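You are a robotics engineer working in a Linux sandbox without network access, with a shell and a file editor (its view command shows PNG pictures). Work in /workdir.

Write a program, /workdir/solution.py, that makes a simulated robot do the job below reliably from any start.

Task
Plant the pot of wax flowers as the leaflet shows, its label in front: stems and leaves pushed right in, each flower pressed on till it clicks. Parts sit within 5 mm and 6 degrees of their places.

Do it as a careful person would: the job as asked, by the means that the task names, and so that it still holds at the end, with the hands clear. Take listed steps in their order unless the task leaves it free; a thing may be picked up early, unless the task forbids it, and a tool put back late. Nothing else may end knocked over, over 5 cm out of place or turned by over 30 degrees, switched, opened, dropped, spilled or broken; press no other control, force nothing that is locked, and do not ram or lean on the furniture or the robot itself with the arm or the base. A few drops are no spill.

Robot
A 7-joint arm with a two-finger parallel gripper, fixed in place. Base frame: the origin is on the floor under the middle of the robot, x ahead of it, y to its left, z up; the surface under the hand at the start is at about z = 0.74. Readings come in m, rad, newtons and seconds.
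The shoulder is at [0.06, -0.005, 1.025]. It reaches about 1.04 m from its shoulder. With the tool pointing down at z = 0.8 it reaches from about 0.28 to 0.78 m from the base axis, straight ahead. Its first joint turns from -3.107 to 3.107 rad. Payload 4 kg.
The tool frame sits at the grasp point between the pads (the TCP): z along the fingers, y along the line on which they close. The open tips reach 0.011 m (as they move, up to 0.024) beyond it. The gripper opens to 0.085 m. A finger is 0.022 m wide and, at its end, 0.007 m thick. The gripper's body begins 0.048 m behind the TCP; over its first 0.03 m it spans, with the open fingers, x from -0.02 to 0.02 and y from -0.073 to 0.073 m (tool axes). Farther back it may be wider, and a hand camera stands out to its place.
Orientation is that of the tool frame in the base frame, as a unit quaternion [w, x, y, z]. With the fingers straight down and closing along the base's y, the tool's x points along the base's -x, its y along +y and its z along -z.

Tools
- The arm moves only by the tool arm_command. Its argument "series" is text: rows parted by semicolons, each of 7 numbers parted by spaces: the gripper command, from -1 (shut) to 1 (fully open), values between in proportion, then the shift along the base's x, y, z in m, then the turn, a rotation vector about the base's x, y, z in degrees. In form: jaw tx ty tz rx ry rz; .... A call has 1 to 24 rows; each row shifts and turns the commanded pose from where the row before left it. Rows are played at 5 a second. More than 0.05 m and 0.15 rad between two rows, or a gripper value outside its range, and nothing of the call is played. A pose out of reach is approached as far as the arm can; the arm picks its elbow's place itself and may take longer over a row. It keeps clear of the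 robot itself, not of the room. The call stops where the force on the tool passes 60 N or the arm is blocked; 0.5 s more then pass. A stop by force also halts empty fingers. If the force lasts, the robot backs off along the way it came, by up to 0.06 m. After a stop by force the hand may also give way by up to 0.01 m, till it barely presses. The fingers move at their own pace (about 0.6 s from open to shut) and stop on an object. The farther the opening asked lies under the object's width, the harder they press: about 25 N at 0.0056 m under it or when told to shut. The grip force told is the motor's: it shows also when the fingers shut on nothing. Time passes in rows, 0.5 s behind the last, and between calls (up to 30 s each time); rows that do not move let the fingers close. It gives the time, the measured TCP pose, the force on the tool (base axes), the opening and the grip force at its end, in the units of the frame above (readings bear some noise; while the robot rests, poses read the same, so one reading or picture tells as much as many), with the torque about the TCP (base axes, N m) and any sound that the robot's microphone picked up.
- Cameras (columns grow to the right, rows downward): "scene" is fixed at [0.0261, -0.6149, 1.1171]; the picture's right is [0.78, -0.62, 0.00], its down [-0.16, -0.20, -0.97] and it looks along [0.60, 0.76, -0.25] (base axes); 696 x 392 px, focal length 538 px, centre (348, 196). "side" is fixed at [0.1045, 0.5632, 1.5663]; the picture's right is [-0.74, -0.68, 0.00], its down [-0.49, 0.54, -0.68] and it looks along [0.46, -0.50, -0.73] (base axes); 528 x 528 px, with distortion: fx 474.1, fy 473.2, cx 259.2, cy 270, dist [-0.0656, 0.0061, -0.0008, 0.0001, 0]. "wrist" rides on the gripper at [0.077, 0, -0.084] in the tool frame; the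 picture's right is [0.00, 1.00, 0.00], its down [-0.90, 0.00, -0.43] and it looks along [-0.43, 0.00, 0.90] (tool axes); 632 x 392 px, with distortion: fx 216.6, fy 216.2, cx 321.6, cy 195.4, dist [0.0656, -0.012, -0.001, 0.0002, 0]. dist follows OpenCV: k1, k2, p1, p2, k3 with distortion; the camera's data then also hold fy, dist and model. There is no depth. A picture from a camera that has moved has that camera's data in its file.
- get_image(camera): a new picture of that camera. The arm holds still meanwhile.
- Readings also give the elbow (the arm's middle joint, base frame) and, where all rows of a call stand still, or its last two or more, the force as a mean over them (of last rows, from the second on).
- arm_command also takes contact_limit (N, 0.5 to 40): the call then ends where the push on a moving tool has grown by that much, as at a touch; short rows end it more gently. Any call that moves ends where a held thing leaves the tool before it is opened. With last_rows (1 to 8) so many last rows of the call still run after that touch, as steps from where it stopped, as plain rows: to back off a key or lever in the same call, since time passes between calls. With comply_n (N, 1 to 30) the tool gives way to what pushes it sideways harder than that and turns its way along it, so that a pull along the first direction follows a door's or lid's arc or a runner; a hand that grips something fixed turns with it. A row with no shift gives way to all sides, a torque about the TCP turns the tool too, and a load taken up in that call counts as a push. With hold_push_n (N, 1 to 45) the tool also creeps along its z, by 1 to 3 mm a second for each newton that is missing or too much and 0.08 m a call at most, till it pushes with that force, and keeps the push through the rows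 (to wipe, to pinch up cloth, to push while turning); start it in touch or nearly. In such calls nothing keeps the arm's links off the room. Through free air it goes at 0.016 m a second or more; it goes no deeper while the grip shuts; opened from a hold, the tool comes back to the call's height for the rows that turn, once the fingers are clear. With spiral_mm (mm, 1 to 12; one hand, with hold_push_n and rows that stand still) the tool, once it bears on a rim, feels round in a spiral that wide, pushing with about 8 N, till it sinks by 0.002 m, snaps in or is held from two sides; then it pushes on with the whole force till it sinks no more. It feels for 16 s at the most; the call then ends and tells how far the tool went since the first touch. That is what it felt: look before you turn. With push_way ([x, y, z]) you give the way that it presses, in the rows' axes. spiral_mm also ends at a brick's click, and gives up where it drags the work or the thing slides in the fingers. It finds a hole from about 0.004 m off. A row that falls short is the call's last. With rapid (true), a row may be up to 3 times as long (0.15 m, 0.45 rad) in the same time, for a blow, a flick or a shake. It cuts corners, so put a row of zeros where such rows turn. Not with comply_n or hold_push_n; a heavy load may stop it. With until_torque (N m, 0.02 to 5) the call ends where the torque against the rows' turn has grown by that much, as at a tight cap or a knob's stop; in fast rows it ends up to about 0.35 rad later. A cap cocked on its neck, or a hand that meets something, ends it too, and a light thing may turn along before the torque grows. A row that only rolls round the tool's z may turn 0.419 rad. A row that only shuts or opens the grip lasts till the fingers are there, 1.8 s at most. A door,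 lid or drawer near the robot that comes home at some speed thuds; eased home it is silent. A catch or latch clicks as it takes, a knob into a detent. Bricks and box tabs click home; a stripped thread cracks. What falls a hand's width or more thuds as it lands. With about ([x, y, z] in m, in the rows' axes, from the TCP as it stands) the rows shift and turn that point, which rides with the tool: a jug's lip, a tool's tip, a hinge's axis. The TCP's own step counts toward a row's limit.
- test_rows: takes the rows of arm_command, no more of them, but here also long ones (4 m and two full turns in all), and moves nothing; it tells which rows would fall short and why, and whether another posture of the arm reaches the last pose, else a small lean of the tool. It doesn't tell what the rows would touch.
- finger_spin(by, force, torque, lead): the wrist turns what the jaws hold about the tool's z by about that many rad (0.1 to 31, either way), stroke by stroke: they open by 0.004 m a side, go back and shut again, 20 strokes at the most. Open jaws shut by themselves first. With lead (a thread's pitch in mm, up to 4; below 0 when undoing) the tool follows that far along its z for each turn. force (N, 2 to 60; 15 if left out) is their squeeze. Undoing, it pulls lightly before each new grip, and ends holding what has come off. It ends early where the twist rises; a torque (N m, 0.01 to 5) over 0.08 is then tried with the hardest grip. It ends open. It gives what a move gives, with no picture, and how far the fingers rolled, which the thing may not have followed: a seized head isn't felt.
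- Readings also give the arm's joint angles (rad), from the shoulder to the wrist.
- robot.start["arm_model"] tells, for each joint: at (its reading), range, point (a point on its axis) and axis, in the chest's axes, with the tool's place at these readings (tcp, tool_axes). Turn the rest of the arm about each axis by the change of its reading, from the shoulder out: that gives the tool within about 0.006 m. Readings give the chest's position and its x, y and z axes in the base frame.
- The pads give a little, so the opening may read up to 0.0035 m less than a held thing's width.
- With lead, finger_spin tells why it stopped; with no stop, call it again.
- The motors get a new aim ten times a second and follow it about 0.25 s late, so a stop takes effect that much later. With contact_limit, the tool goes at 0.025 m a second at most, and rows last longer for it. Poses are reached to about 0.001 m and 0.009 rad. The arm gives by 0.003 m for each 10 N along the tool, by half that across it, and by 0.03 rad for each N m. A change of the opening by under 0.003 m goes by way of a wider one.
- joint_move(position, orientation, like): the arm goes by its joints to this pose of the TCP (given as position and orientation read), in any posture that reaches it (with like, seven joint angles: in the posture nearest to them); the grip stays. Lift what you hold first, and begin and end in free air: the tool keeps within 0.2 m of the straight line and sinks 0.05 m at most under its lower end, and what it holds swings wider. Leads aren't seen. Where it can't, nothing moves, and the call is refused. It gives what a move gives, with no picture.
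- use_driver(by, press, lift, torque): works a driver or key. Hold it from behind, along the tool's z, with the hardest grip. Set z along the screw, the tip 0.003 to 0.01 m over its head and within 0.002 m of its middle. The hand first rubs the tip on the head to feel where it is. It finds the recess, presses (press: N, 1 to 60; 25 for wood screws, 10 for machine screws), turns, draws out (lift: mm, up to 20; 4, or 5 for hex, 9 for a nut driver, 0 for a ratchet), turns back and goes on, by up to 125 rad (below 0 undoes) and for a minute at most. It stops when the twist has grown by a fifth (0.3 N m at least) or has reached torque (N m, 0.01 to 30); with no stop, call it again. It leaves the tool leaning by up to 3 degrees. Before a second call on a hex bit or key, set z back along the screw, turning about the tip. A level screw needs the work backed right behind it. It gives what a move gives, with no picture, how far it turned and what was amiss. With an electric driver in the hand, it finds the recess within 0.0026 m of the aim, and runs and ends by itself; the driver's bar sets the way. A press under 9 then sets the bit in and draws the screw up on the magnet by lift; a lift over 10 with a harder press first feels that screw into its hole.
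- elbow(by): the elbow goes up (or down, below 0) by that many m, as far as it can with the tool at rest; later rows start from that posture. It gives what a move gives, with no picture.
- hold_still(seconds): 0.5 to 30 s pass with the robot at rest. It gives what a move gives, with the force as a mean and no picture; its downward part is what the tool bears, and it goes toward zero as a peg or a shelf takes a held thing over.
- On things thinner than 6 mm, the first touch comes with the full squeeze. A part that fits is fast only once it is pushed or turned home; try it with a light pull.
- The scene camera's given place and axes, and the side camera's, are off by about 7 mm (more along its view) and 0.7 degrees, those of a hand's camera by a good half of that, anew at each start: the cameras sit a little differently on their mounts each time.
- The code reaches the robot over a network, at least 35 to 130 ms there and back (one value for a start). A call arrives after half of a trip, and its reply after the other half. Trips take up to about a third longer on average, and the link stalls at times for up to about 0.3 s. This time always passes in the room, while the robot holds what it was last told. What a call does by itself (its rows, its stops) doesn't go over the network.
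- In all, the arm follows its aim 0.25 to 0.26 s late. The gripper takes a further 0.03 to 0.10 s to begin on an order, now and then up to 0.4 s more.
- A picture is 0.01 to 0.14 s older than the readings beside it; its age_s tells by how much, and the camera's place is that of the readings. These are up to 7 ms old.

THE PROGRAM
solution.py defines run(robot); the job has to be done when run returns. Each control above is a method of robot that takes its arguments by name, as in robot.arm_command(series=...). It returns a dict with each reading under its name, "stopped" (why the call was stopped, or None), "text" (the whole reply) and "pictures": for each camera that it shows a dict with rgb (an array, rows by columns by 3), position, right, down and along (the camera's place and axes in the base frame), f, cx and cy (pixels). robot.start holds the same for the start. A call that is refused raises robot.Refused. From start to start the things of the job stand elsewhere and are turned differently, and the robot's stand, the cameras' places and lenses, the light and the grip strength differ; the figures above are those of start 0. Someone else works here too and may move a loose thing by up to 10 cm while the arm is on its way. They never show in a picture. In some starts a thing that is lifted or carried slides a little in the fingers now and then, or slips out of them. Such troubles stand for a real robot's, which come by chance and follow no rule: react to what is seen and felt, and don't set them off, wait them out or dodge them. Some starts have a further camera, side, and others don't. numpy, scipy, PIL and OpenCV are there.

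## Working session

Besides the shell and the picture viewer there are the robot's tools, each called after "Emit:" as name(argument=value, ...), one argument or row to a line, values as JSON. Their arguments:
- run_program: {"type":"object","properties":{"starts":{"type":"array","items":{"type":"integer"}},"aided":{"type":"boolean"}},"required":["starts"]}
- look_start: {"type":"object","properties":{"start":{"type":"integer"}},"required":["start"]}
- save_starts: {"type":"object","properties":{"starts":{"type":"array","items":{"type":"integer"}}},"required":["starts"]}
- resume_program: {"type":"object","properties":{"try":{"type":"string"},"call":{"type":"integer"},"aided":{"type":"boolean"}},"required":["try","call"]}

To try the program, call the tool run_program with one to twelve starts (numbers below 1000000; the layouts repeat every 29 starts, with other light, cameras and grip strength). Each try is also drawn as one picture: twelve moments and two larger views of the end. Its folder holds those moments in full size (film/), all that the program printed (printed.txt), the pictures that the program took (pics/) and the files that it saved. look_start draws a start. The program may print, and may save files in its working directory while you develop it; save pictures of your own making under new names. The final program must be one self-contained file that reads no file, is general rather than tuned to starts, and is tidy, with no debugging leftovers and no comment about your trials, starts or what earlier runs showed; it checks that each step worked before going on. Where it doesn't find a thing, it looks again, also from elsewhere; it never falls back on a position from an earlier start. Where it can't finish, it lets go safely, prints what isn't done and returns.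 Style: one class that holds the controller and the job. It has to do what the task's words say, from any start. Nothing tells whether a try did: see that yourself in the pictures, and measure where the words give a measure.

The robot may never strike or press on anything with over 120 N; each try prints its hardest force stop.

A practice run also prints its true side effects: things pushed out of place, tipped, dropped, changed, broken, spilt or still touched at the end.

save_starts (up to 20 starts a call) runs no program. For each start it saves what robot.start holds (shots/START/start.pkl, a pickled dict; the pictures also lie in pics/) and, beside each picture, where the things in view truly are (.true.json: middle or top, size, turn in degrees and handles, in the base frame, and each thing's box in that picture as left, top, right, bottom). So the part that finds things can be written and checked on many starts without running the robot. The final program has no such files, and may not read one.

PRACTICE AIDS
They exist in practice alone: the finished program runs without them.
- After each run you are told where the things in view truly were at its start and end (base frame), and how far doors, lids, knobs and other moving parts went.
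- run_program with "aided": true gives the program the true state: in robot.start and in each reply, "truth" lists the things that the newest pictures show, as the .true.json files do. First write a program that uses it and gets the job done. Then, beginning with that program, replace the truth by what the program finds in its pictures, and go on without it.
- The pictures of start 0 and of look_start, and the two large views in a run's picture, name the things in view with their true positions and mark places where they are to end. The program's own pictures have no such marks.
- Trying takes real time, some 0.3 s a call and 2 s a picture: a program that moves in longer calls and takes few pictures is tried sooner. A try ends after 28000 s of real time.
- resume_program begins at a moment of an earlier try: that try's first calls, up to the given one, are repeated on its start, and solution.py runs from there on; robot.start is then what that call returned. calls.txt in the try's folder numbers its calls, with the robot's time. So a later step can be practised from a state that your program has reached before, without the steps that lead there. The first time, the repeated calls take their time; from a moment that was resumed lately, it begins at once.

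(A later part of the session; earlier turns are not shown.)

```bash
cd /workdir; cat src/a_head.py src/b_arm.py
```

```text
"""Plants the pot of wax flowers as its leaflet shows, guided by the wrist camera.

Lengths are in metres and angles in radians. A part is described by its foot
(the end that goes into a socket or onto a stem) and its axis (foot to top).
A hold is the same pair, given in the tool frame.
"""
from contextlib import suppress
from functools import cache
from itertools import islice, product
from types import SimpleNamespace

import cv2
import numpy as np
from scipy.ndimage import binary_fill_holes, map_coordinates
from scipy.spatial import cKDTree
from scipy.spatial.distance import cdist
from scipy.spatial.transform import Rotation

DEG = np.pi / 180
UP = np.array([0.0, 0.0, 1.0])
ACROSS = np.array([0.0, 1.0, 0.0])
SHIFTS, TURNS = np.eye(12)[:3], np.eye(12)[3:6]
MOUNT_ERRORS = np.eye(12)[6:] * np.repeat([[0.004], [0.007]], 3, axis=0)

# The leaflet's steps; left and right are as seen when facing the label.
STEPS = [
    ("long stem", "centre"),
    ("medium stem", "back left"), ("medium stem", "back right"),
    ("short stem", "front left"), ("short stem", "front right"),
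    ("blue head", "front right"), ("pink head", "front left"),
    ("white head", "back right"), ("orange head", "back left"),
    ("red head", "centre"),
    ("leaf", "left"), ("leaf", "right"),
]

# Bearing from the pot's right, distance from its middle, outward tilt.
SOCKETS = {
    "centre": (0.0, 0.0, 0.0),
    "right": (0.0, 0.042, 25 * DEG),
    "back right": (45 * DEG, 0.028, 14 * DEG),
    "back left": (135 * DEG, 0.028, 14 * DEG),
    "left": (180 * DEG, 0.042, 25 * DEG),
    "front left": (225 * DEG, 0.028, 14 * DEG),
    "front right": (315 * DEG, 0.028, 14 * DEG),
}
POT_HEIGHT, RIM_OUTER, RIM_INNER, RING = 0.0733, 0.060, 0.0537, 0.0064
SOIL_DEPTH, SOCKET_DEPTH, PEG, HOLDER_FLOOR = 0.0053, 0.0315, 0.006, 0.006
LEAFLET, HOLDER, BOX_HEIGHT = (0.42, 0.193, 0.265), (0.2, 0.105, 0.032), 0.09    # width, depth, height
WALL_BEHIND, WALL_LEFT = 0.21, 1.0                          # of the leaflet's front edge
ROD, COLLAR, PETALS, BASE, BASE_HEIGHT = 0.003, 0.0065, 0.0225, 0.012, 0.009
# The petals of each head: distances from its foot, with their radius there.
PETAL_SHAPE = {"red head": ((0.009, 0.011), (0.026, 0.02), (0.035, 0.014)),
               "pink head": ((0.01, 0.0165), (0.017, 0.021), (0.02, 0.02), (0.028, 0.007)),
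               "orange head": ((0.012, 0.017), (0.017, 0.0195), (0.022, 0.016), (0.03, 0.003)),
               "blue head": ((0.0095, 0.0145), (0.0205, 0.0215), (0.023, 0.005)),
               "white head": ((0.011, 0.013), (0.015, 0.023), (0.019, 0.018))}

# A stem's collar and peg, likewise, from its top.
COLLAR_SHAPE = ((-0.023, 0.0028), (-0.0156, 0.0063), (-0.0052, 0.0063))
PEG_SHAPE = ((-0.006, 0.002), (0.0, 0.002))

# Length of each part, and how far from its foot it is gripped.
LENGTH = {"long stem": 0.156, "medium stem": 0.121, "short stem": 0.086, "leaf": 0.118,
          "red head": 0.039, "pink head": 0.030, "orange head": 0.030,
          "blue head": 0.024, "white head": 0.020}
GRIP_AT = {"long stem": 0.143, "medium stem": 0.108, "short stem": 0.073, "leaf": 0.058,
           "red head": 0.024, "pink head": 0.019, "orange head": 0.019,
           "blue head": 0.018, "white head": 0.017}

# By family: width where it is gripped, and the jaws' opening to take it and to let it go.
WIDTH = {"stem": 0.013, "head": 0.045, "leaf": 0.006}
TAKING = {"stem": 0.026, "head": 0.062, "leaf": 0.018}
LEAVING = {"stem": 0.022, "head": 0.054, "leaf": 0.014}
RESTING = {"stem": 0.005, "head": PETALS, "leaf": 0.005}    # height of its middle when it lies
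LEAF_SHORT = 0.015                                          # a leaf is first set in only this far from home
BLADE_AT, BLADE_SIZE = 0.092, np.array([0.016, 0.005, 0.026])
# Where to aim, try by try, when a part does not go in. A camera leaves most doubt along x, its line of sight.
ROD_NUDGES = 0.0025 * np.array([[0, 0, 1, -1, 0, 0, 2, -2], [0, 0, 0, 0, 0.8, -0.8, 0, 0], [0] * 8]).T
HEAD_NUDGES = 0.001 * np.array([[0, 0, 2, -2, 1, -1, -1, 1], [0, 0, 0, 0, 2, -2, 2, -2], [0] * 8]).T
HEAD_TILTS = {0: 0, 30: 1.5, 55: 2.5, 75: 3.5, 130: 15}     # degrees at which a head may be set down, and their cost
TOOL_LEANS = (-62, 47)                                      # degrees; the most at the table, camera above and below
POT_REACH = 0.63                                            # from the shoulder; farther out the leaves are hard to turn
TRIES = 14                                                  # at one task, before it is given up

# Hue and strength of each colour, in the plane of log(red / green) and log(blue / green).
TINTS = {"red head": (9 * DEG, 1.4), "pink head": (27 * DEG, 0.55), "orange head": (-45 * DEG, 0.67),
         "blue head": (138 * DEG, 0.58), "clay": (-33 * DEG, 0.6), "wood": (-59 * DEG, 0.3)}

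# Rows of views over the table: distance from the robot, pitch, bearings from the pot (in degrees).
SURVEY = ((0.55, 104, (39, 13, -13, -39)), (0.66, 86, (-39, -13, 13, 39)), (0.36, 80, (42, 14, -14, -42)))
SPARE_VIEWS = ((300, 50), (60, 50), (340, 55), (20, 40), (280, 35), (80, 35))    # heading and pitch
FOLDED = (0.15, 0.0, 1.5)                                   # second to fourth joint: the wrist high and drawn in
CAMERA_AT = np.array([0.077, 0.0, -0.084])
CAMERA_PITCH = 25.5 * DEG
REACHES = (5, 2.5, 1.5, 1)                                  # pixels within which edges are sought, pass by pass
WIDE_REACHES = (10,) + REACHES
CELL, CELLS = 0.003, 440                                    # the grid on which the table is mapped


def unit(vector):
    return np.asarray(vector, float) / np.linalg.norm(vector)


def level(bearing):
    """The horizontal direction with this bearing."""
    return np.array([np.cos(bearing), np.sin(bearing), 0.0])


def turn(rotation_vector):
    return cv2.Rodrigues(np.asarray(rotation_vector, float))[0]


def wrap(angle):
    return (angle + np.pi) % (2 * np.pi) - np.pi


def frame(z, y):
    """Axes (as columns) with this z, and y as near as can be to the one given."""
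    z = unit(z)
    y = unit(y - z * (y @ z))
    return np.column_stack([np.cross(y, z), y, z])


def pivot(arm, way):
    """Shift and turn of a body that turns about way through the point at arm from its origin."""
    return np.r_[np.cross(arm, way), way]


def circle(centre, axis, radius, count):
    axes = frame(axis, np.array([0.31, 0.95, 0.02]))
    angles = np.arange(count) * 2 * np.pi / count
    return centre + radius * np.c_[np.cos(angles), np.sin(angles)] @ axes[:, :2].T


def ramp(values, low, high):
    """0 at low, 1 at high, and even in between."""
    return np.clip((values - low) / (high - low), 0, 1)


def blur(picture, sigma):
    return cv2.GaussianBlur(picture, (0, 0), sigma)


def disc(radius):
    """A round kernel on the grid."""
    reach = int(radius / CELL)
    return (np.hypot(*np.mgrid[-reach:reach + 1, -reach:reach + 1]) * CELL <= radius).astype(np.uint8)


def ring_mean(plan, inner, outer):
    """For each cell of a plan, the mean over a ring around it."""
    kernel = disc(outer).astype(np.float32)
    cv2.circle(kernel, (len(kernel) // 2,) * 2, int(inner / CELL), 0, -1)
    return cv2.filter2D(plan, -1, kernel / kernel.sum())


def summit(plan):
    return np.unravel_index(plan.argmax(), plan.shape)


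def largest_patch(mask):
    _, patches, sizes, _ = cv2.connectedComponentsWithStats(mask)
    return patches == 1 + sizes[1:, cv2.CC_STAT_AREA].argmax()


def sample(picture, pixels):
    """A picture's values at these pixels; 0 outside it."""
    return map_coordinates(picture, [pixels[..., 1], pixels[..., 0]], order=1, output=np.float32)


def family(kind):
    return kind.split()[-1]


def loose_part(kind, foot, axis, steady=False):
    """A steady part is known to stand or lie squarely; any other keeps the close views that fix its pose."""
    return SimpleNamespace(kind=kind, foot=foot, axis=axis, steady=steady, views=[])


def stem_step(name):
    """The step that plants the stem in this socket."""
    return next(step for step in STEPS if step[1] == name)


class Setback(Exception):
    """A step did not go as planned."""


class NoWay(Setback):
    """The arm cannot get to a place."""


class Florist:
    """The controller and the job."""

    def __init__(self, robot):
        self.robot = robot
        self.state = robot.start
        self.troubles = (Setback, robot.Refused, ValueError, cv2.error)    # the last two: a picture with nothing to fit
        model = robot.start["arm_model"]
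        joints = np.vstack([np.array(model["point"])[[1, 3, 5]], model["tcp"]])
        self.links = np.linalg.norm(np.diff(joints, axis=0), axis=1)
        self.shoulder = np.r_[model["point"][0][:2], joints[0, 2]] + robot.start["chest position"]
        self.limits = np.array(model["range"]).T
        self.opening = robot.start["width"]
        self.mount = np.zeros(6)        # wrist camera's error: shift and turn
        self.mount_doubt = 1.0
        self.white = np.full(3, 150.0)  # colour of the table
        self.corner = None              # of the grid
        self.table = 0.74
        self.pot = None                 # middle of the rim
        self.home = None                # where the pot belongs
        self.pot_yaw = 0.0              # bearing of the pot's right-hand side
        self.backdrop = self.holder = np.empty((0, 4))    # leaflet and boxes, stem holder: as spheres
        self.walls = []                 # each as its normal and its offset along that
        self.nooks = []                 # points of the table in the gaps beside the leaflet
        self.snags = []                 # postures in which the arm was stopped
        self.fumbles = []               # postures from which a part could not be taken
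        self.field = None               # the cells of the grid where parts can be
        self.bare = np.empty((0, 3))    # points of open table
        self.loose = []
        self.planted = []
        self.pushed = set()             # the sockets whose leaves have been pushed home
        self.held = None
        self.way_out = UP               # along which the hand can leave the work
        self.clicks = self.surveys = 0
        self.pot_lost = self.stale = True    # whether the pot, and whether anything, has to be looked for

    # ------------------------------------------------------------------ the arm

    @property
    def tcp(self):
        return np.array(self.state["position"], float)

    @property
    def axes(self):
        return Rotation.from_quat(np.roll(self.state["orientation"], -1)).as_matrix()

    @property
    def joints(self):
        return np.array(self.state["joint angles"], float)

    def outward(self, point):
        """Bearing of a point from the arm's first joint."""
        return np.arctan2(point[1] - self.shoulder[1], point[0] - self.shoulder[0])

    def forward(self, joints):
        """Tool pose at these joint angles."""
        axes, place = np.eye(3), self.shoulder
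        for roll, pitch, link in zip(joints[:6:2] * [1, -1, -1], joints[1::2], self.links):
            axes = axes @ turn(UP * roll) @ turn(ACROSS * pitch)
            place = place + axes[:, 2] * link
        return place, axes @ turn(UP * (np.pi - joints[6]))

    def inverse(self, place, axes, wrist):
        """Joint angles with the elbow up and the wrist bent to that side (+1, -1), or None."""
        upper, fore, hand = self.links
        reach = place - axes[:, 2] * hand - self.shoulder
        bend = (reach @ reach - upper ** 2 - fore ** 2) / (2 * upper * fore)
        if abs(bend) > 0.97 or np.hypot(*reach[:2]) < 0.235:
            return None
        base, elbow = np.arctan2(reach[1], reach[0]), np.arccos(bend)
        shoulder = (np.arctan2(np.hypot(*reach[:2]), reach[2])
                    - np.arctan2(fore * np.sin(elbow), upper + fore * bend))
        rest = (turn(UP * base) @ turn(ACROSS * (shoulder + elbow))).T @ axes * [-1, -1, 1]
        joints = np.array([base, shoulder, 0.0, elbow,
                           -np.arctan2(wrist * rest[1, 2], wrist * rest[0, 2]),
                           wrist * np.arccos(np.clip(rest[2, 2], -1, 1)),
                           -np.arctan2(wrist * rest[2, 1], -wrist * rest[2, 0])])
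        return joints if self.play(joints) > 0.05 else None

    def play(self, joints):
        """How far the nearest joint is from its limit."""
        return min((joints - self.limits[0]).min(), (self.limits[1] - joints).min())

    def take(self, reply):
        """Keeps a reply's readings and counts the clicks heard."""
        self.state = reply
        self.clicks += any(line.startswith("heard") and ("snap" in line or "click" in line)
                           for line in reply["text"].splitlines())

    def command(self, rows, **options):
        """Plays rows of (shift, turn) at the present opening."""
        jaw = np.clip(self.opening / 0.0425 - 1, -1, 1)
        series = ";".join(" ".join(f"{v:.5f}" for v in (jaw, *row[:3], *row[3:] / DEG))
                          for row in np.asarray(rows, float))
        self.take(self.robot.arm_command(series=series, **options))

    def grip(self, opening):
        self.opening = opening
        self.command(np.zeros((1, 6)))

    def slide(self, place, axes=None, step=0.02, **options):
        """Moves the tool in a straight line; tells whether it went all the way."""
        twist = np.zeros(3) if axes is None else Rotation.from_matrix(axes @ self.axes.T).as_rotvec()
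        shift = place - self.tcp
        count = int(max(np.linalg.norm(shift) / step, np.linalg.norm(twist) / 0.1)) + 1
        for done in range(0, count, 24):
            self.command([np.r_[shift, twist] / count] * min(24, count - done), **options)
            if self.state["stopped"]:
                return False
        return True

    def settle(self, place, axes, within=0.002):
        """Slides to a pose in free air and corrects what error is left at the working end."""
        end = np.zeros(3) if self.held is None else self.held.foot
        for _ in range(3):
            self.slide(place, axes)
            error = np.linalg.norm(self.tcp - place + (self.axes - axes) @ end)
            if error < within:
                return
        if error > 0.004:
            raise Setback("the arm did not get to its place")

    def pose_arm(self, joints):
        """One move by the joints; tells whether the arm got there."""
        place, axes = self.forward(joints)
        self.take(self.robot.joint_move(position=place.tolist(), like=joints.tolist(),
                                        orientation=np.roll(Rotation.from_matrix(axes).as_quat(), 1).tolist()))
        return np.linalg.norm(self.tcp - place) < 0.02

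    def swing(self, goal):
        """Moves by the joints, in legs short enough to stay near the checked path; backs off if it meets something."""
        legs = list(np.linspace(self.joints, goal, int(np.abs(goal - self.joints)[:6].max() / 0.8) + 2)[1:])
        while legs:
            before = self.joints
            try:
                arrived = self.pose_arm(legs[0])
            except self.robot.Refused:
                if np.abs(legs[0] - before).max() < 0.05:
                    raise NoWay("a move was refused") from None
                legs.insert(0, (before + legs[0]) / 2)
                continue
            if self.held is not None:
                self.check_grip()
            if not arrived:
                if "held thing" not in (self.state["stopped"] or ""):
                    self.snags.append(self.joints)
                    self.pose_arm(before)
                raise NoWay("the arm was stopped on its way")
            legs.pop(0)

    def lifted(self, joints, height):
        """The posture with the tool that much higher, drawn in where it would be out of reach."""
        place, axes = self.forward(joints)
        for pull in (0.0, 0.03, 0.06, 0.1, 0.15, -0.05, -0.1) if height > 0 else ():
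            higher = self.inverse(place + UP * height - level(self.outward(place)) * pull,
                                  axes, np.sign(joints[5]))
            if higher is not None and np.abs(higher - joints).max() < 1.5:
                return higher
        return joints

    def travel(self, goal):
        """Goes to a posture, rising or folding the arm on the way as far as it takes to keep clear of everything."""
        things, ends, self.way_out = self.obstacles(), (self.joints, goal), UP

        def room(first, last):
            path = np.linspace(first, last, min(int(np.abs(last - first).max() / 0.04) + 2, 40))
            if any(np.abs(path[1:] - snag).max(1).min() < min(0.2, np.abs(first - snag).max()) for snag in self.snags):
                return -1.0
            return min(self.clearance(*self.forward(joints), self.opening, things, self.held) for joints in path)

        @cache
        def way_out(end, choice):
            """Postures that lead up from an end, and by how much they stay clearer than need be."""
            way = [ends[end], self.lifted(ends[end], (0.0, 0.06, 0.12, 0.2, 0.06, 0.2)[choice])]
            way += [np.r_[way[1][0], FOLDED, way[1][4:]]] * (choice > 3)
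            return way, min(map(room, way, way[1:])) - 0.7 * min(room(way[0], way[0]), 0.03)

        best, route = -np.inf, None
        for first, last in sorted(product(range(6), repeat=2), key=sum):
            (up, leaving), (down, arriving) = way_out(0, first), way_out(1, last)
            if min(leaving, arriving) > best:
                margin = min(leaving, arriving, room(up[-1], down[-1]) - 0.04)
                if margin > best:
                    best, route = margin, up[1:] + down[::-1]
            if best >= 0:
                break
        if best < -0.032:
            raise NoWay("no free way was found")
        for joints, previous in zip(route, [ends[0], *route]):
            if np.abs(joints - previous).max() > 0.005:
                self.swing(joints)
```

```bash
cd /workdir; cat src/c_plan.py
```

```text
    # ------------------------------------------------------- shapes and clearance

    @staticmethod
    def finger_reach(opening):
        """How far the fingertips stand beyond the TCP."""
        return np.sqrt(0.0594 ** 2 - (opening / 2 - 0.005) ** 2) - 0.0354

    def hand_boxes(self, opening):
        """The hand as boxes in the tool frame: their low and their high corners."""
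        tip, side = self.finger_reach(opening), opening / 2
        finger = [(0.011, side, side + 0.008, tip - 0.006, tip),
                  (0.011, side, side + 0.013, tip - 0.037, tip - 0.006),
                  (0.0135, side, side + 0.022, tip - 0.046, tip - 0.037),
                  (0.02, side - 0.002, side + 0.031, tip - 0.06, tip - 0.042),
                  (0.02, side - 0.01, max(0.047, side + 0.031), -0.05, tip - 0.058),
                  (0.02, 0.0, 0.063 + 0.24 * side, -0.095, -0.05)]
        boxes = [(-x, x, *sorted((sign * inner, sign * outer)), low, high)
                 for x, inner, outer, low, high in finger for sign in (1, -1)]
        boxes += [(-0.055, 0.038, -0.038, 0.038, -0.14, -0.08), (0.03, 0.098, -0.022, 0.022, -0.118, -0.083),
                  (0.0, 0.08, -0.045, 0.045, -0.168, -0.138), (-0.046, 0.046, -0.046, 0.046, -0.36, -0.14)]
        return np.array(boxes)[:, ::2], np.array(boxes)[:, 1::2]

    def socket(self, name):
        """Mouth and axis of a socket."""
        bearing, distance, tilt = SOCKETS[name]
        out = level(self.pot_yaw + bearing)
        return self.pot + out * distance, out * np.sin(tilt) + UP * np.cos(tilt)

    def seat(self, kind, name):
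        """Foot and axis of a part once it is home."""
        mouth, axis = self.socket(name)
        foot = mouth - axis * SOCKET_DEPTH
        if family(kind) == "head":
            foot = foot + axis * (LENGTH[stem_step(name)[0]] - PEG)
        return foot, axis

    @staticmethod
    def spheres(kind, foot, axis):
        """A part as spheres: rows of x, y, z and radius."""
        length = LENGTH[kind]
        if family(kind) == "head":
            rings = [np.c_[circle(foot + axis * height, axis, radius, 12), np.full(12, 0.006)]
                     for height, radius in ((0.006, 0.006), (0.6 * length, 0.017), (length - 0.006, 0.015))]
            return np.vstack(rings)
        along = np.arange(0.003, length, 0.006)
        if kind == "leaf":
            radii = np.maximum(ROD, 0.016 * np.sqrt(np.clip(1 - ((along - BLADE_AT) / 0.025) ** 2, 0, 1)))
        else:
            radii = np.where(abs(along - GRIP_AT[kind]) < 0.008, COLLAR, ROD)
        return np.c_[foot + np.outer(along, axis), radii]

    def parts(self, *ignored):
        """The loose and the planted parts as spheres, but for the given loose parts or steps."""
        things = [self.spheres(part.kind, part.foot, part.axis) for part in self.loose
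                  if not any(part is other for other in ignored)]
        planted = [self.spheres(step[0], *self.seat(*step)) for step in self.planted if step not in ignored]
        things += [part[part[:, 2] > self.pot[2]] for part in planted]
        return np.vstack(things + [np.empty((0, 4))])

    def obstacles(self, *ignored):
        """Everything on the table as spheres, but for the given loose parts or steps."""
        things = [self.backdrop, self.holder, self.parts(*ignored)]
        if self.pot is not None:
            for depth, radius in ((0.004, 0.056), (0.018, 0.056), (0.035, 0.05), (0.055, 0.046),
                                  (0.004, 0.04), (0.004, 0.025), (0.004, 0.01)):
                things.append(np.c_[circle(self.pot - UP * depth, UP, radius, 40), np.full(40, 0.004)])
        return np.vstack(things)

    def clearance(self, place, axes, opening, things, held=None, tips=True):
        """Least distance of the hand, and of what it holds, from the things, the table and the walls.

        Without tips, the fingertips may touch the table.
        """
        low, high = self.hand_boxes(opening)
        load = np.empty((0, 4)) if held is None else self.spheres(held.kind, held.foot, held.axis)[::2]
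        room = 0.06
        for normal, offset in [(UP, self.table), *self.walls]:
            way = normal @ axes
            extents = np.r_[np.minimum(low * way, high * way).sum(1)[0 if tips else 4:], load[:, :3] @ way - load[:, 3]]
            room = min(room, place @ normal + extents.min() - offset)
        points = (things[:, :3] - place) @ axes
        near = (np.abs(points - [0.02, 0, -0.1]) < [0.2, 0.14, 0.32]).all(1)
        points, radii = points[near], things[near, 3]
        gaps = np.maximum(np.maximum(low[:, None] - points, points - high[:, None]), 0)
        room = (np.sqrt((gaps ** 2).sum(2).min(0)) - radii).min(initial=room)
        return (cdist(points, load[:, :3]) - load[:, 3] - radii[:, None]).min(initial=room)

    @staticmethod
    def sight(eye, target, things):
        """Least distance of the things from a line of sight."""
        way = target - eye
        share = np.clip((things[:, :3] - eye) @ way / (way @ way), 0, 1 - 0.012 / np.linalg.norm(way))
        return (np.linalg.norm(eye + np.outer(share, way) - things[:, :3], axis=1) - things[:, 3]).min(initial=1.0)

    # ------------------------------------------------------------------ planning

    @staticmethod
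    def tool_pose(hold, foot, axis, across):
        """Tool pose that gives a held part this foot and axis, the fingers closing along across."""
        axes = frame(axis, across) @ frame(hold.axis, ACROSS).T
        return foot - axes @ hold.foot, axes

    def holding(self, part, lean, across, at):
        """The hold at that distance from the foot, as deep in the fingers as the table allows.

        The part's foot leans toward the camera by lean.
        """
        axis = -np.array([np.sin(lean), 0.0, np.cos(lean)])
        hold = SimpleNamespace(kind=part.kind, foot=UP * 0.011 - axis * at, axis=axis, at=at)
        place, axes = self.tool_pose(hold, part.foot, part.axis, across)
        tips = place[2] + axes[2, 2] * self.finger_reach(WIDTH[family(part.kind)]) - 0.011 * abs(axes[2, 0])
        hold.foot += axes[2] * min(0.0, tips - self.table)
        return hold

    def approaches(self, hold, foot, axis, sides, way, stations, things, target):
        """Rates the straight approaches to a pose, one for each closing direction in sides.

        Stations are pairs of distance back along way and opening; from the last
        one the camera has to see the target.
        """
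        things = things[np.linalg.norm(things[:, :3] - foot, axis=1) < 0.45]
        found = []
        for across in sides:
            place, axes = self.tool_pose(hold, foot, axis, across)
            if axes[2, 2] > 0.1:
                continue
            for wrist in (1, -1):
                postures = [self.inverse(place + way * back, axes, wrist) for back, _ in stations]
                if any(joints is None for joints in postures) or np.ptp(postures, axis=0).max() > 1.2:
                    continue
                room = min(self.clearance(place + way * back, axes, opening, things, tips=False)
                           for back, opening in stations)
                if room < 0.001:
                    break
                view = self.sight(place + way * stations[-1][0] + axes @ CAMERA_AT, target, things)
                cost = (4 * max(0, 1 - room / 0.02) ** 2 + 3 * np.clip(1 - view / 0.012, 0, 1)
                        + max(4 * max(0, 0.3 - self.play(q)) + 4 * max(0, 0.4 - abs(q[5]))
                              + 3 * max(0, 0.6 - q[3]) for q in postures))
                found.append(SimpleNamespace(cost=cost, room=room, joints=postures[-1], across=across,
                                             hold=hold, back=stations[-1][0], opening=stations[0][1]))
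        return found

    @staticmethod
    def sides(axis, lean):
        """The closing directions to try on a part that stands or lies with this axis."""
        if abs(axis[2]) > 0.9:
            return circle(np.zeros(3), axis, 1.0, 36)
        return [unit(np.cross(UP, axis)) * (1 if lean >= 0 else -1)]

    def reaches(self, hold, foot, axis, things, opening=None):
        """Ways to come down on a loose part in this pose, or to set it down so."""
        stations = [(back, opening or TAKING[family(hold.kind)]) for back in (0.003, 0.025, 0.05, 0.075)]
        return self.approaches(hold, foot, axis, self.sides(axis, -hold.axis[0]), UP, stations, things,
                               foot + axis * hold.at)

    @staticmethod
    def skewed(part, at, skew):
        """A lying part as it is once fingers that close askew on it have turned it."""
        axis = turn(UP * skew) @ part.axis
        return loose_part(part.kind, part.foot + (part.axis - axis) * at, axis)

    def picks(self, part, things, lean, at, skew=0.0):
        """Ways to take a loose part at that distance from its foot."""
        part = self.skewed(part, at, skew)
        hold = self.holding(part, lean, self.sides(part.axis, lean)[0], at)
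        opening = TAKING[family(part.kind)] + 0.028 * (part.kind == "leaf" and at > 0.07)
        opening += 0.022 * abs(skew) * (family(part.kind) != "head")
        ways = self.reaches(hold, part.foot, part.axis, things, opening)
        for way in ways:
            way.skew = skew
        return ways

    def fittings(self, hold, name):
        """Ways to bring a held part to its seat."""
        foot, axis = self.seat(hold.kind, name)
        if family(hold.kind) == "head":
            backs, things, target = (0.0, 0.015, 0.03, 0.055), self.obstacles(stem_step(name)), foot
        else:
            backs = (LEAF_SHORT if hold.kind == "leaf" else 0.0, 0.03, 0.045, 0.075)
            things, target = self.obstacles(), self.socket(name)[0] + axis * 0.003
        return self.approaches(hold, foot, axis, circle(np.zeros(3), axis, 1.0, 36), axis,
                               [(back, LEAVING[family(hold.kind)]) for back in backs], things, target)

    def effort(self, goal, start=None):
        """Cost of going to a posture from another, or from the present one; more for one that has failed."""
        start = self.joints if start is None else start
        tried = sum(np.abs(goal - fumble).max() < 0.15 for fumble in self.fumbles)
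        return 0.25 * np.abs(goal - start).max() + 0.5 * (goal[5] * start[5] < 0) + 2 * tried

    def easiest(self, ways):
        if not ways:
            raise Setback("there is no room for the hand")
        return min(ways, key=lambda way: way.cost + self.effort(way.joints))

    def pairs(self, picks, sequels):
        """Each pick with the cost of it and of its best sequel."""
        return [(pick.cost + self.effort(pick.joints)
                 + min(way.cost + self.effort(way.joints, pick.joints) for way in sequels), pick)
                for pick in picks if sequels]

    def plan(self, part, name):
        """The best way to pick a part such that it can be fitted in the same hold, or None."""
        if not part.steady:
            return None
        leans, rated = (0, 10, 20, 30, 40) if part.axis[2] > 0.9 else (40, 45, 50), []
        for lean in leans:
            picks = self.picks(part, self.obstacles(part), lean * DEG, GRIP_AT[part.kind])
            if picks:
                rated += [(cost + 0.03 * (lean - leans[0]), pick)
                          for cost, pick in self.pairs(picks, self.fittings(picks[0].hold, name))]
        return min(rated, key=lambda pair: pair[0])[1] if rated else None

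    def resting_places(self, part, name, tilt):
        """Poses with this tilt on open table that bring a part closer to being fitted, the handiest first."""
        things, length, head = self.obstacles(part), LENGTH[part.kind], family(part.kind) == "head"
        spots = self.bare[cKDTree(things[:, :2]).query(self.bare[:, :2])[0] > 0.04 + length / 3]
        spots = spots[np.linalg.norm(spots[:, :2] - self.pot[:2], axis=1) > 0.17]
        awkward = np.abs(np.linalg.norm(spots[:, :2] - self.shoulder[:2], axis=1) - 0.55)
        spots = spots[np.argsort(np.linalg.norm(spots - part.foot, axis=1) + 2 * awkward)]
        for spot, swing in product(spots[:150:6], (0, 45, -45, 90, -90) if tilt else [0]):
            axis = UP * np.cos(tilt) - level(self.outward(spot) + swing * DEG) * np.sin(tilt)
            middle = spot + UP * (RESTING[family(part.kind)] if tilt else length / 2)
            rest = loose_part(part.kind, middle - axis * length / 2, axis, steady=not (head and tilt))
            if not rest.steady or self.plan(rest, name):
                yield rest

    def any_picks(self, part):
        """All ways to take a loose part in whatever hold, the best first."""
        things, usual, picks = self.obstacles(part), GRIP_AT[part.kind], []
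        rod = family(part.kind) != "head"
        places = [usual * share for share in (1, 0.7, 0.45, 0.2)] + [BLADE_AT] * (part.kind == "leaf")
        skews = np.arange(-2, 3) * (20 if rod else 36) * DEG if abs(part.axis[2]) <= 0.9 else [0.0]
        for at, skew in product(places if rod else [usual], skews):
            turned = self.skewed(part, at, skew)
            load = self.spheres(part.kind, turned.foot, turned.axis)
            on_blade = part.kind == "leaf" and at == usual
            if rod and skew and (on_blade or (cdist(load[:, :3], things[:, :3]) - load[:, 3:]).min() < 0.008):
                continue
            for lean in range(-150, 151, 15):
                for way in self.picks(part, things, lean * DEG, at, skew):
                    way.cost += (0.005 * abs(abs(lean) - 90) + 15 * abs(at - usual) + 1.5 * abs(skew) if rod
                                 else 4 * abs(skew))
                    way.lean = lean
                    picks.append(way)
        return sorted((way for way in picks if rod or way.room > 0.003), key=lambda way: way.cost)

    def plan_detour(self, part, name):
        """A pick for a part that cannot be fitted from where it lies, and where to set it down; or None."""
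        things, picks, rated = self.obstacles(part), self.any_picks(part), []
        for tilt, extra in HEAD_TILTS.items() if family(part.kind) == "head" else [(90, 0)]:
            ways = [way for way in picks if TOOL_LEANS[0] < way.lean - np.copysign(tilt, way.lean) < TOOL_LEANS[1]]
            for rest in self.resting_places(part, name, tilt * DEG) if ways else ():
                found = [(cost + extra, way, rest) for way in ways[:40]
                         for cost, _ in self.pairs([way], self.reaches(way.hold, rest.foot, rest.axis, things))]
                rated += found
                if found:
                    self.debug("detour", tilt, min(one[0] for one in found))
                    break
        return min(rated, key=lambda one: one[0])[1:] if rated else None

    def camera_pose(self, target, distance, heading, pitch):
        """Tool pose in which the camera looks at a target, along a heading and down by pitch."""
        along = level(heading) * np.cos(pitch) - UP * np.sin(pitch)
        axes = frame(along, level(heading + np.pi / 2)) @ turn(ACROSS * CAMERA_PITCH)
        return target - along * distance - axes @ CAMERA_AT, axes

    def viewpoint(self, target, distance, heading, pitch):
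        """Goes where the camera has about this view; tells whether such a place was free."""
        things = self.obstacles()
        for farther, steeper in ((0, 0), (0.03, 0), (0, 12), (0.06, 0), (0.04, 12), (0.1, 10), (0, -12), (0.05, -20)):
            place, axes = self.camera_pose(target, distance + farther, heading, pitch + steeper * DEG)
            postures = [q for q in (self.inverse(place, axes, 1), self.inverse(place, axes, -1)) if q is not None]
            if postures and self.clearance(place, axes, self.opening, things, self.held) > 0.03:
                with suppress(NoWay):
                    self.travel(min(postures, key=self.effort))
                    return True
        return False
```

```bash
cd /workdir; sed -n 1,400p src/d_see.py
```

```text
    # ------------------------------------------------------------------ pictures

    def look(self):
        """A new picture from the wrist camera, freed of distortion."""
        reply = self.robot.get_image(camera="wrist")
        self.take({**self.state, **reply})
        picture = reply["pictures"]["wrist"]
        lens = np.array([[picture["f"], 0, picture["cx"]],
                         [0, picture.get("fy", picture["f"]), picture["cy"]], [0, 0, 1]], float)
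        size = picture["rgb"].shape[1::-1]
        source = cv2.initUndistortRectifyMap(lens, np.array(picture.get("dist", np.zeros(5)), float),
                                             None, lens, size, cv2.CV_32FC1)
        rgb = cv2.remap(picture["rgb"].astype(np.float32), *source, cv2.INTER_CUBIC, borderMode=cv2.BORDER_REPLICATE)
        axes = frame(np.array(picture["along"], float), np.array(picture["down"], float))
        view = SimpleNamespace(rgb=np.maximum(rgb, 0), lens=lens, eye=np.array(picture["position"], float), axes=axes,
                               free=cv2.remap(np.ones(size[::-1], np.uint8), *source, cv2.INTER_NEAREST),
                               load=np.empty((0, 4)), maps={})
        if self.held is not None:
            view.load = self.spheres(self.held.kind, self.tcp + self.axes @ self.held.foot, self.axes @ self.held.axis)
        for low, high in list(zip(*self.hand_boxes(self.state["width"])))[:12]:
            self.blot(view, view.free, self.tcp + np.array(list(product(*zip(low, high)))) @ self.axes.T)
        return view

    def camera(self, view, mount=None):
        """Place and axes of the camera, corrected for how it sits on its mount."""
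        mount = self.mount if mount is None else mount
        return view.eye + view.axes @ mount[:3], view.axes @ turn(mount[3:6])

    def project(self, view, points, mount=None):
        eye, axes = self.camera(view, mount)
        rays = (points - eye) @ (axes @ view.lens.T)
        return rays[..., :2] / np.maximum(rays[..., 2:], 0.002)

    def blot(self, view, mask, points, value=0):
        """Paints over the part of a mask in which a convex body appears."""
        cv2.fillConvexPoly(mask, cv2.convexHull(np.round(self.project(view, points)).astype(np.int32)), value)

    def flatten(self, view, picture, height):
        """A picture laid onto the plan's grid at this height over the table."""
        eye, axes = self.camera(view)
        origin = np.r_[self.corner, self.table + height] - eye
        mapping = view.lens @ axes.T @ np.column_stack([[0, CELL, 0], [CELL, 0, 0], origin])
        return cv2.warpPerspective(picture, mapping, (CELLS, CELLS), flags=cv2.INTER_LINEAR | cv2.WARP_INVERSE_MAP)

    def shade(self, view, name):
        """How strongly each pixel shows a colour or a pattern. "table" takes in glare, "bare" does not."""
        if name not in view.maps:
            red, green, blue = cv2.split((view.rgb / self.white + 0.03).astype(np.float32))
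            tint = np.log(red / green) + 1j * np.log(blue / green)
            light = np.log(red + green + blue)
            if name in TINTS:
                hue, strength = TINTS[name]
                off = np.abs(np.angle(tint * np.exp(-1j * hue)))
                shade = (ramp(off, 24 * DEG, 12 * DEG) * ramp(np.abs(tint) / strength, 0.3, 0.65)
                         * ramp(np.abs(tint) / strength, 2.2, 1.7))
            elif name in ("white head", "print"):
                grain = blur(np.minimum(np.abs(light - blur(light, 2)), 0.12) * ramp(np.abs(tint), 0.2, 0.13), 2)
                shade = ramp(grain, 0.012, 0.035) * ramp(blur(np.clip(tint.imag, -0.05, 0.1), 2), -0.01, 0.02)
            elif name == "sprig":
                shade = ramp((green - np.maximum(red, blue)) / (0.25 * green + 0.08), 0.1, 0.35)
                shade = cv2.morphologyEx(shade, cv2.MORPH_TOPHAT, np.ones((35, 35)))
            else:
                shade = {"green": (green - np.maximum(red, blue)) / 0.17,
                         "rim": (red - (green + blue) / 2) / 0.3, "light": light / 0.4,
                         "soil": ramp(light, 0.5, 0.2) * ramp(tint.real, 0.05, 0.15),
                         "coloured": ramp(np.abs(tint), 0.1, 0.2), "bare": ramp(np.abs(tint), 0.075, 0.055),
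                         "table": ramp(np.abs(tint) - 0.6 * np.maximum(light - 1.13, 0), 0.075, 0.055)}[name]
            view.maps[name] = shade.astype(np.float32)
        return view.maps[name]

    def consensus(self, views, pictures, height, quorum=1.5):
        """The mean of the views' pictures on the grid at this height; less where few views see it."""
        total, count = sum(self.flatten(view, cv2.merge([picture * view.free, view.free.astype(np.float32)]), height)
                           for view, picture in zip(views, pictures)).transpose(2, 0, 1)
        return total / np.maximum(count, quorum)

    def plan_of(self, views, name, height, quorum=1.5):
        return self.consensus(views, [self.shade(view, name) for view in views], height, quorum)

    def on_grid(self, cells, height):
        """The points that belong to these cells, at this height over the table."""
        cells = np.asarray(cells)
        return np.concatenate([self.corner + cells * CELL, np.full(cells.shape[:-1] + (1,), self.table + height)], -1)

    # ------------------------------------------------------------------ outlines

    @staticmethod
    def piece(shade, points, slack=0.0004, sign=1, facing=0):
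        """A convex piece of a body that stands out in a shade; its edge is true to within slack.

        With facing, only the edge toward (+1) or away from (-1) the camera shows.
        """
        return SimpleNamespace(shade=shade, points=np.vstack(points), slack=slack, sign=sign, facing=facing)

    def part_body(self, kind, foot, axis, across=None, hidden=0.0):
        """A part as convex pieces, less the length that is hidden at its foot."""
        def turned(*profile):
            return [circle(UP * along, UP, radius, 20) for along, radius in profile]

        length = LENGTH[kind]
        if family(kind) == "head":
            pieces = [self.piece("green", turned((0.0, BASE), (BASE_HEIGHT, BASE))),
                      self.piece(kind, turned(*PETAL_SHAPE[kind]), slack=0.002)]
        else:
            pieces = [self.piece("green", turned((hidden + 0.001, 0.0028), (length - 0.02, 0.0028)))]
        if kind == "leaf":
            blade = [circle(np.zeros(3), way, 1.0, 24) * BLADE_SIZE + UP * BLADE_AT for way in np.eye(3)]
            pieces.append(self.piece("green", blade, slack=0.0006))
        elif family(kind) == "stem":
            pieces += [self.piece("green", turned(*np.add(shape, (length, 0)))) for shape in (COLLAR_SHAPE, PEG_SHAPE)]
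        if across is None:
            across = UP if abs(axis[2]) < 0.9 else ACROSS
        return SimpleNamespace(pieces=pieces, place=foot, axes=frame(axis, across), solid=True)

    def pot_body(self, place, yaw, rings=True):
        """The edges of the pot's rim and of its sockets' rings."""
        pieces = [self.piece("rim", [circle(np.zeros(3), UP, RIM_OUTER, 90)], facing=-1),
                  self.piece("rim", [circle(np.zeros(3), UP, RIM_INNER, 90)], sign=-1, facing=1)]
        for bearing, distance, tilt in SOCKETS.values() if rings else ():
            axis = level(bearing) * np.sin(tilt) + UP * np.cos(tilt)
            pieces.append(self.piece("rim", [circle(level(bearing) * distance, axis, RING, 20)]))
        return SimpleNamespace(pieces=pieces, place=place, axes=turn(UP * yaw), solid=False)

    def outline(self, view, body):
        """For each piece, the visible stretch of the body's outline: points, pixels, outward normals."""
        eye = (self.camera(view)[0] - body.place) @ body.axes
        hulls = []
        for piece in body.pieces:
            pixels = self.project(view, body.place + piece.points @ body.axes.T)
            order = cv2.convexHull(pixels.astype(np.float32), returnPoints=False)[:, 0]
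            sides = pixels[np.roll(order, -1)] - pixels[order]
            lengths = np.linalg.norm(sides, axis=1) + 1e-9
            hulls.append((piece, piece.points[order], pixels[order], sides[:, ::-1] * [1, -1] / lengths[:, None],
                          lengths, np.linalg.norm(piece.points.mean(0) - eye)))
        for piece, corners, _, normals, lengths, distance in hulls:
            steps = np.arange(0, lengths.sum(), max(1.5, lengths.sum() / 160))
            side, share = np.divmod(np.interp(steps, np.r_[0, np.cumsum(lengths)], np.arange(len(lengths) + 1)), 1)
            side = side.astype(int)
            points = corners[side] + share[:, None] * (np.roll(corners, -1, 0) - corners)[side]
            pixels = self.project(view, body.place + points @ body.axes.T)
            toward_eye = (points * (eye - points))[:, :2].sum(1)
            shown = (sample(view.free, pixels) > 0.99) & (piece.facing * toward_eye > -5e-4)
            for other, _, vertices, outward, _, other_distance in hulls if body.solid else ():
                if other is not piece and (other.shade == piece.shade or other_distance < distance):
                    shown &= (pixels @ outward.T - (vertices * outward).sum(1)).max(1) > 1
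            if shown.any():
                yield piece, points[shown], pixels[shown], normals[side[shown]], view.lens[0, 0] / distance

    def contrast(self, views, body, least=0.0):
        """Sums along a body's outline by how much the step in its shades (1 at most) exceeds least."""
        total = 0.0
        for view in views:
            for piece, _, pixels, normals, scale in self.outline(view, body):
                shade, span = self.shade(view, piece.shade), normals * (1 + piece.slack * scale)
                step = piece.sign * (sample(shade, pixels - span) - sample(shade, pixels + span))
                total += (np.tanh(2 * step) - least).sum()
        return total

    def edges(self, view, body, reach):
        """Seeks each outline point's edge within reach pixels: points, normals, edge pixels, precision."""
        for piece, points, pixels, normals, scale in self.outline(view, body):
            slack = 0.4 + piece.slack * scale
            offsets = np.arange(-reach - 2 * slack, reach + 2 * slack, 0.25)
            line, span = pixels[:, None] + offsets[:, None] * normals[:, None], normals[:, None] * (0.4 + slack / 2)
            shade = self.shade(view, piece.shade)
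            steps = piece.sign * (sample(shade, line - span) - sample(shade, line + span))
            best = (steps * (1 - 0.4 * (offsets / offsets[0]) ** 2)).argmax(1).clip(1, len(offsets) - 2)
            before, peak, after = (steps[np.arange(len(best)), best + k] for k in (-1, 0, 1))
            bend = np.maximum(2 * peak - before - after, 1e-3)
            shift = offsets[best] + 0.125 * np.clip((after - before) / bend, -4, 4)
            yield (points, normals, pixels + shift[:, None] * normals, np.full(len(best), slack),
                   ramp(peak, 0.05, 0.15) * (best > 1) * (best < len(offsets) - 2))

    def align(self, views, body, moves, reaches=REACHES):
        """Moves a body till its outline lies on the views' edges; gives the share of it that does.

        Each row of moves is a likely error: a shift, a turn and, optionally, a change of the mount.
        """
        moves = np.array([np.r_[move, np.zeros(12 - len(move))] for move in moves])
        start, values = (body.place, body.axes, self.mount), np.zeros(len(moves))

        def posed(amounts):
            change = amounts @ moves
            return start[0] + change[:3], turn(change[3:6]) @ start[1], start[2] + change[6:]

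        def misses(amounts):
            place, axes, mount = posed(amounts)
            return np.concatenate([
                ((self.project(view, place + points @ axes.T, mount) - pixels) * normals).sum(1) / slack
                for view, (points, normals, pixels, slack, _) in found])

        for reach in reaches:
            found = [(view, list(self.edges(view, body, reach))) for view in views]
            found = [(view, [np.concatenate(column) for column in zip(*rows)]) for view, rows in found if rows]
            if not found:
                return 0.0
            sure = np.concatenate([columns[4] for _, columns in found])
            miss = misses(values)
            slopes = np.column_stack([misses(values + 0.01 * step) - miss for step in np.eye(len(values))]) / 0.01
            change = np.zeros(len(values))
            for width in np.geomspace(2 * reach, 0.8, 8):
                weighted = slopes.T * 0.25 * sure / (1 + ((miss + slopes @ change) / width) ** 2) ** 2
                change = -np.linalg.solve(weighted @ slopes + np.eye(len(values)), weighted @ miss + values)
            values = values + change
            body.place, body.axes, self.mount = posed(values)
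        return (sure * (np.abs(misses(values)) < 1.5)).sum() / (len(sure) + 5)

    def support(self, views, body):
        """The share of a body's outline that lies on the views' edges."""
        return self.align(views, body, [np.zeros(3)], (1.5,))

    def without(self, view, things):
        """A view in which these spheres are masked."""
        free = view.free.copy()
        eye, axes = self.camera(view)
        depths = (things[:, :3] - eye) @ axes[:, 2]
        for pixel, radius, depth in zip(np.round(self.project(view, things[:, :3])), things[:, 3], depths):
            if depth > 0.01:
                cv2.circle(free, pixel.astype(int).tolist(), int(2.5 + radius * view.lens[0, 0] / depth), 0, -1)
        return SimpleNamespace(**{**vars(view), "free": free})

    # ------------------------------------------------------------------- the pot

    def spot_pot(self, views):
        """Where a dark disc with a clay rim shows best on the grid, the leaflet's drawings aside; or None."""
        views = [self.without(view, self.backdrop) for view in views]
        soil, clay = (self.plan_of(views, name, POT_HEIGHT, quorum=1) for name in ("soil", "clay"))
        score = ((ring_mean(soil, 0, 0.05) - ring_mean(soil, 0.066, 0.08))
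                 * (ring_mean(clay, 0.052, 0.06) - ring_mean(clay, 0.066, 0.08) / 2))
        self.debug("pot score", score.max(), np.where(np.hypot(*(np.mgrid[:CELLS, :CELLS] - np.reshape(summit(score), (2, 1, 1)))) > 25, score, 0).max())
        return self.on_grid(summit(score), POT_HEIGHT) if score.max() > 0.1 else None

    def fit_pot(self, views):
        """Measures the pot, and with it the camera's mount; tells whether every view bears that out."""
        def match(yaw):
            self.pot_yaw = yaw
            bodies = [self.pot_body(self.pot, yaw), *map(self.planted_body, self.planted)]
            return sum(self.contrast(bare, body) for body in bodies)

        before, bare = (self.pot, self.pot_yaw, self.mount), [self.without(view, view.load) for view in views]
        moves = [*SHIFTS[:2] * 0.01, SHIFTS[2] * 0.001, *MOUNT_ERRORS * self.mount_doubt]
        rim = self.pot_body(self.pot, 0.0, rings=False)
        self.align(self.masked(views), rim, moves, (14, 8, 4, 2, 1))
        self.pot = rim.place
        self.pot_yaw = max(self.pot_yaw + np.arange(-90, 90, 2) * DEG, key=match)
        body, views = self.pot_body(self.pot, self.pot_yaw), self.masked(views)
        self.align(views, body, [*moves, TURNS[2] * 0.03], (2.5, 1.5, 1, 1))
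        self.pot, self.pot_yaw = body.place, np.arctan2(body.axes[1, 0], body.axes[0, 0])
        supports = [self.support([view], body) for view in views]
        self.debug("pot fit", self.pot, self.pot_yaw / DEG, np.round(supports, 2), self.mount)
        if min(supports) < 0.35:
            self.pot, self.pot_yaw, self.mount = before
        return min(supports) >= 0.35

    def label_score(self, views, place, yaw):
        """Above 0 if the label is on the side that this yaw takes for the front, below if opposite."""
        score = 0.0
        for view, side in product(views, (1, -1)):
            outward = np.array([side * level(yaw + bearing * DEG) for bearing in range(-105, -74, 6)] * 3)
            wall = place + outward * 0.049 - np.outer(np.repeat([0.038, 0.045, 0.052], 6), UP)
            rays, pixels = self.camera(view)[0] - wall, self.project(view, wall)
            shown = ((rays * outward).sum(1) > 0.65 * rays[:, 2]) & (sample(view.free, pixels) > 0.99)
            score += side * (shown * (0.5 - sample(self.shade(view, "coloured"), pixels))).mean()
        return score

    # ------------------------------------------------------- finding things on the table

    def orient(self, views, bearing):
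        """Centres the grid on a bearing and takes the table's colour there as neutral."""
        middle = np.r_[self.shoulder[:2], self.table] + 0.5 * level(bearing)
        self.corner = middle[:2] - CELL * CELLS / 2
        points = np.vstack([circle(middle, UP, radius, 150) for radius in (0.05, 0.1, 0.15, 0.2)])
        colours = np.vstack([np.column_stack([sample(layer, self.project(view, points))
                                              for layer in (*cv2.split(view.rgb), view.free)]) for view in views])
        colours = colours[colours[:, 3] > 0.99, :3] + 1
        self.white = np.median(colours[:, 1]) * np.median(colours / colours[:, 1:2], axis=0)
        for view in views:
            view.maps.clear()

    def rectangle(self, plan, depth, width, bearings, behind):
        """The rectangle that stands out best in a plan: its score, its bearing, the middle of its near side."""
        rows, columns, found = int(depth / CELL), int(width / CELL), []
        for bearing in bearings:
            mapping = cv2.getRotationMatrix2D((CELLS / 2, CELLS / 2), -bearing / DEG, 1)
            turned = cv2.warpAffine(plan, mapping, plan.shape)
            inside, whole = (cv2.boxFilter(turned, -1, (columns + 2 * rim, rows + rim + rim * behind),
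                                           anchor=(columns // 2 + rim, rim), normalize=False) for rim in (0, 10))
            rim_area = (columns + 20) * (rows + 10 + 10 * behind) - rows * columns
            score = inside / (rows * columns) - (whole - inside) / rim_area
            row, column = summit(score)
            cell = (cv2.invertAffineTransform(mapping) @ [column, row - 0.5, 1])[::-1]
            found.append((score.max(), bearing, self.on_grid(cell, 0)))
        return max(found, key=lambda candidate: candidate[0])

    def map_furniture(self, views):
        """Finds the leaflet, the holder and the boxes, and where the table is bare."""
        def sheet(corner, sides, counts):
            shares = np.mgrid[0:1:counts[0] * 1j, 0:1:counts[1] * 1j].reshape(2, -1).T
            return corner + shares @ np.array(sides)

        width, depth, height = LEAFLET
        score, bearing, front = self.rectangle(ramp(self.plan_of(views, "print", 0.008), 0.1, 0.5), 0.042, width,
                                               self.outward(self.pot) + np.arange(-40, 41, 2) * DEG, behind=False)
        self.debug("leaflet", score, bearing, front)
        side = level(bearing + np.pi / 2) * width
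        walls = [(-way, -way @ front - far) for way, far in ((level(bearing), WALL_BEHIND), (unit(side), WALL_LEFT))]
        slope = depth * level(bearing) + height * UP
        leaflet = sheet(front + 0.014 * level(bearing) - side / 2, [side, slope], (36, 28))

        width, depth, height = HOLDER
        match, heading, edge = self.rectangle(self.plan_of(views, "wood", height), depth, width,
                                              np.arange(0, 180, 3) * DEG, behind=True)
        self.debug("holder", match)
        if min(score, match) < 0.35:
            raise Setback("the leaflet and the stem holder were not both seen")
        side, back = level(heading + np.pi / 2) * (width - 0.01), level(heading) * (depth - 0.01)
        holder = sheet(edge + 0.005 * level(heading) - side / 2 + (height - 0.006) * UP, [side, back], (18, 10))

        self.walls = walls
        self.nooks = front + 0.13 * level(bearing) + np.outer([0.28, -0.28], level(bearing + np.pi / 2))
        table, bare = (self.plan_of(views, name, 0, quorum=0.5) for name in ("table", "bare"))
        cells = self.on_grid(np.moveaxis(np.mgrid[:CELLS, :CELLS], 0, -1), 0)
        behind, aside = (cells - front) @ level(bearing), np.abs((cells - front) @ level(bearing + np.pi / 2))
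        boxes = (table < 0.45) & (aside > LEAFLET[0] / 2 + 0.02) & (np.abs(behind - 0.11) < 0.14)
        boxes = binary_fill_holes(cv2.morphologyEx(boxes.astype(np.uint8), cv2.MORPH_CLOSE, disc(0.01)))
        boxes = cv2.morphologyEx(boxes.astype(np.uint8), cv2.MORPH_OPEN, disc(0.028))
        rims = cells[boxes > cv2.erode(boxes, disc(CELL))][::4]
        backdrop = np.vstack([leaflet, cells[::5, ::5][boxes[::5, ::5] > 0] + UP * (BOX_HEIGHT - 0.006)]
                             + [rims + UP * height for height in np.arange(BOX_HEIGHT - 0.006, 0, -0.015)])
        self.backdrop, self.holder = (np.c_[points, np.full(len(points), 0.006)]
                                      for points in (backdrop, np.vstack([holder, holder - 0.016 * UP])))
        reach = np.linalg.norm(cells[..., :2] - self.shoulder[:2], axis=2)
        taken = cv2.dilate(boxes | self.footprint(leaflet), disc(0.009))
        top = self.footprint(cells[largest_patch(cv2.erode((table > 0.7).astype(np.uint8), disc(0.02)))])
        self.field = (top > taken) & (behind < WALL_BEHIND) & (reach > 0.2) & (reach < 0.98)
        bare = ((bare > 0.6) & self.field & (behind < 0)).astype(np.uint8)
        bare = largest_patch(cv2.morphologyEx(bare, cv2.MORPH_OPEN, disc(0.012)))
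        bare = cv2.erode(bare.astype(np.uint8), disc(0.045))
        self.bare = cells[::5, ::5][bare[::5, ::5] > 0]

    def footprint(self, points):
        """The cells of the grid that lie under a convex body."""
        corners = ((points[:, :2] - self.corner) / CELL)[:, ::-1].astype(np.int32)
        return cv2.fillConvexPoly(np.zeros((CELLS, CELLS), np.uint8), cv2.convexHull(corners), 1)

    def over_holder(self, point):
        return np.linalg.norm(self.holder[:, :2] - point[:2], axis=1).min() < 0.01

    def sunk(self, part):
        """How much of a loose part's length is inside the holder or the pot."""
        in_pot = np.linalg.norm(part.foot[:2] - self.pot[:2]) < 0.04
        if part.axis[2] < 0.85 or not (in_pot or self.over_holder(part.foot)):
            return 0.0
        return max(0.0, (self.table + (POT_HEIGHT if in_pot else HOLDER[2]) - part.foot[2]) / part.axis[2])

    def body_of(self, part):
        return self.part_body(part.kind, part.foot, part.axis, hidden=self.sunk(part))

    def pot_hull(self):
        return np.vstack([circle(self.pot - UP * depth, UP, radius, 24)
                          for depth, radius in ((0, 0.062), (0.016, 0.062), (POT_HEIGHT, 0.046))])

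    def masked(self, views, *shown, pot=False):
        """The views with the known parts masked, but for the given loose parts or steps; with pot, that too."""
        things = self.parts(*shown)
        views = [self.without(view, np.vstack([things, view.load])) for view in views]
        for view in views if pot else ():
            self.blot(view, view.free, self.pot_hull())
        return views

    def clear_of(self, views, part):
        """The views with all masked that could hide a loose part or be taken for it."""
        top = max(part.foot[2], part.foot[2] + part.axis[2] * LENGTH[part.kind])
        return self.masked(views, part, pot=top < self.pot[2] - 0.02)

    def refine(self, part, views, doubt=0.003, reaches=REACHES):
        """Fits a loose part to views; a steady one keeps to its rest. Gives the share of its outline seen."""
        body = self.body_of(part)
        middle = part.axis * LENGTH[part.kind] / 2
        turns = [body.axes[:, 0], body.axes[:, 1]]
        if not part.steady:
            shifts, amount = SHIFTS, 0.15 if family(part.kind) == "head" else 0.08
        elif family(part.kind) == "head":
            shifts, turns, amount = SHIFTS[:2], [], 0.0
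        else:
            shifts, turns, amount = (SHIFTS[:2], turns, 0.015) if part.axis[2] > 0.9 else (SHIFTS[:2], [UP], 0.04)
        support = self.align(views, body, [*shifts * doubt, *(amount * pivot(middle, way) for way in turns)], reaches)
        part.foot, part.axis = body.place, body.axes[:, 2]
        return support

    def come_to_rest(self, part):
        """Marks a part as steady if it stands or lies squarely, and puts it exactly so."""
        length, head = LENGTH[part.kind], family(part.kind) == "head"
        middle = part.foot + part.axis * length / 2
        floor = self.table + self.over_holder(part.foot) * (HOLDER[2] if head else HOLDER_FLOOR)
        if part.axis[2] > (0.9 if head else 0.98) and abs(middle[2] - length / 2 - floor) < 0.008:
            part.axis, part.steady = UP if head else part.axis, True
            part.foot = np.r_[(middle - part.axis * length / 2)[:2], floor]
        elif not head and abs(part.axis[2]) * length < 0.012 and middle[2] < self.table + 0.011:
```

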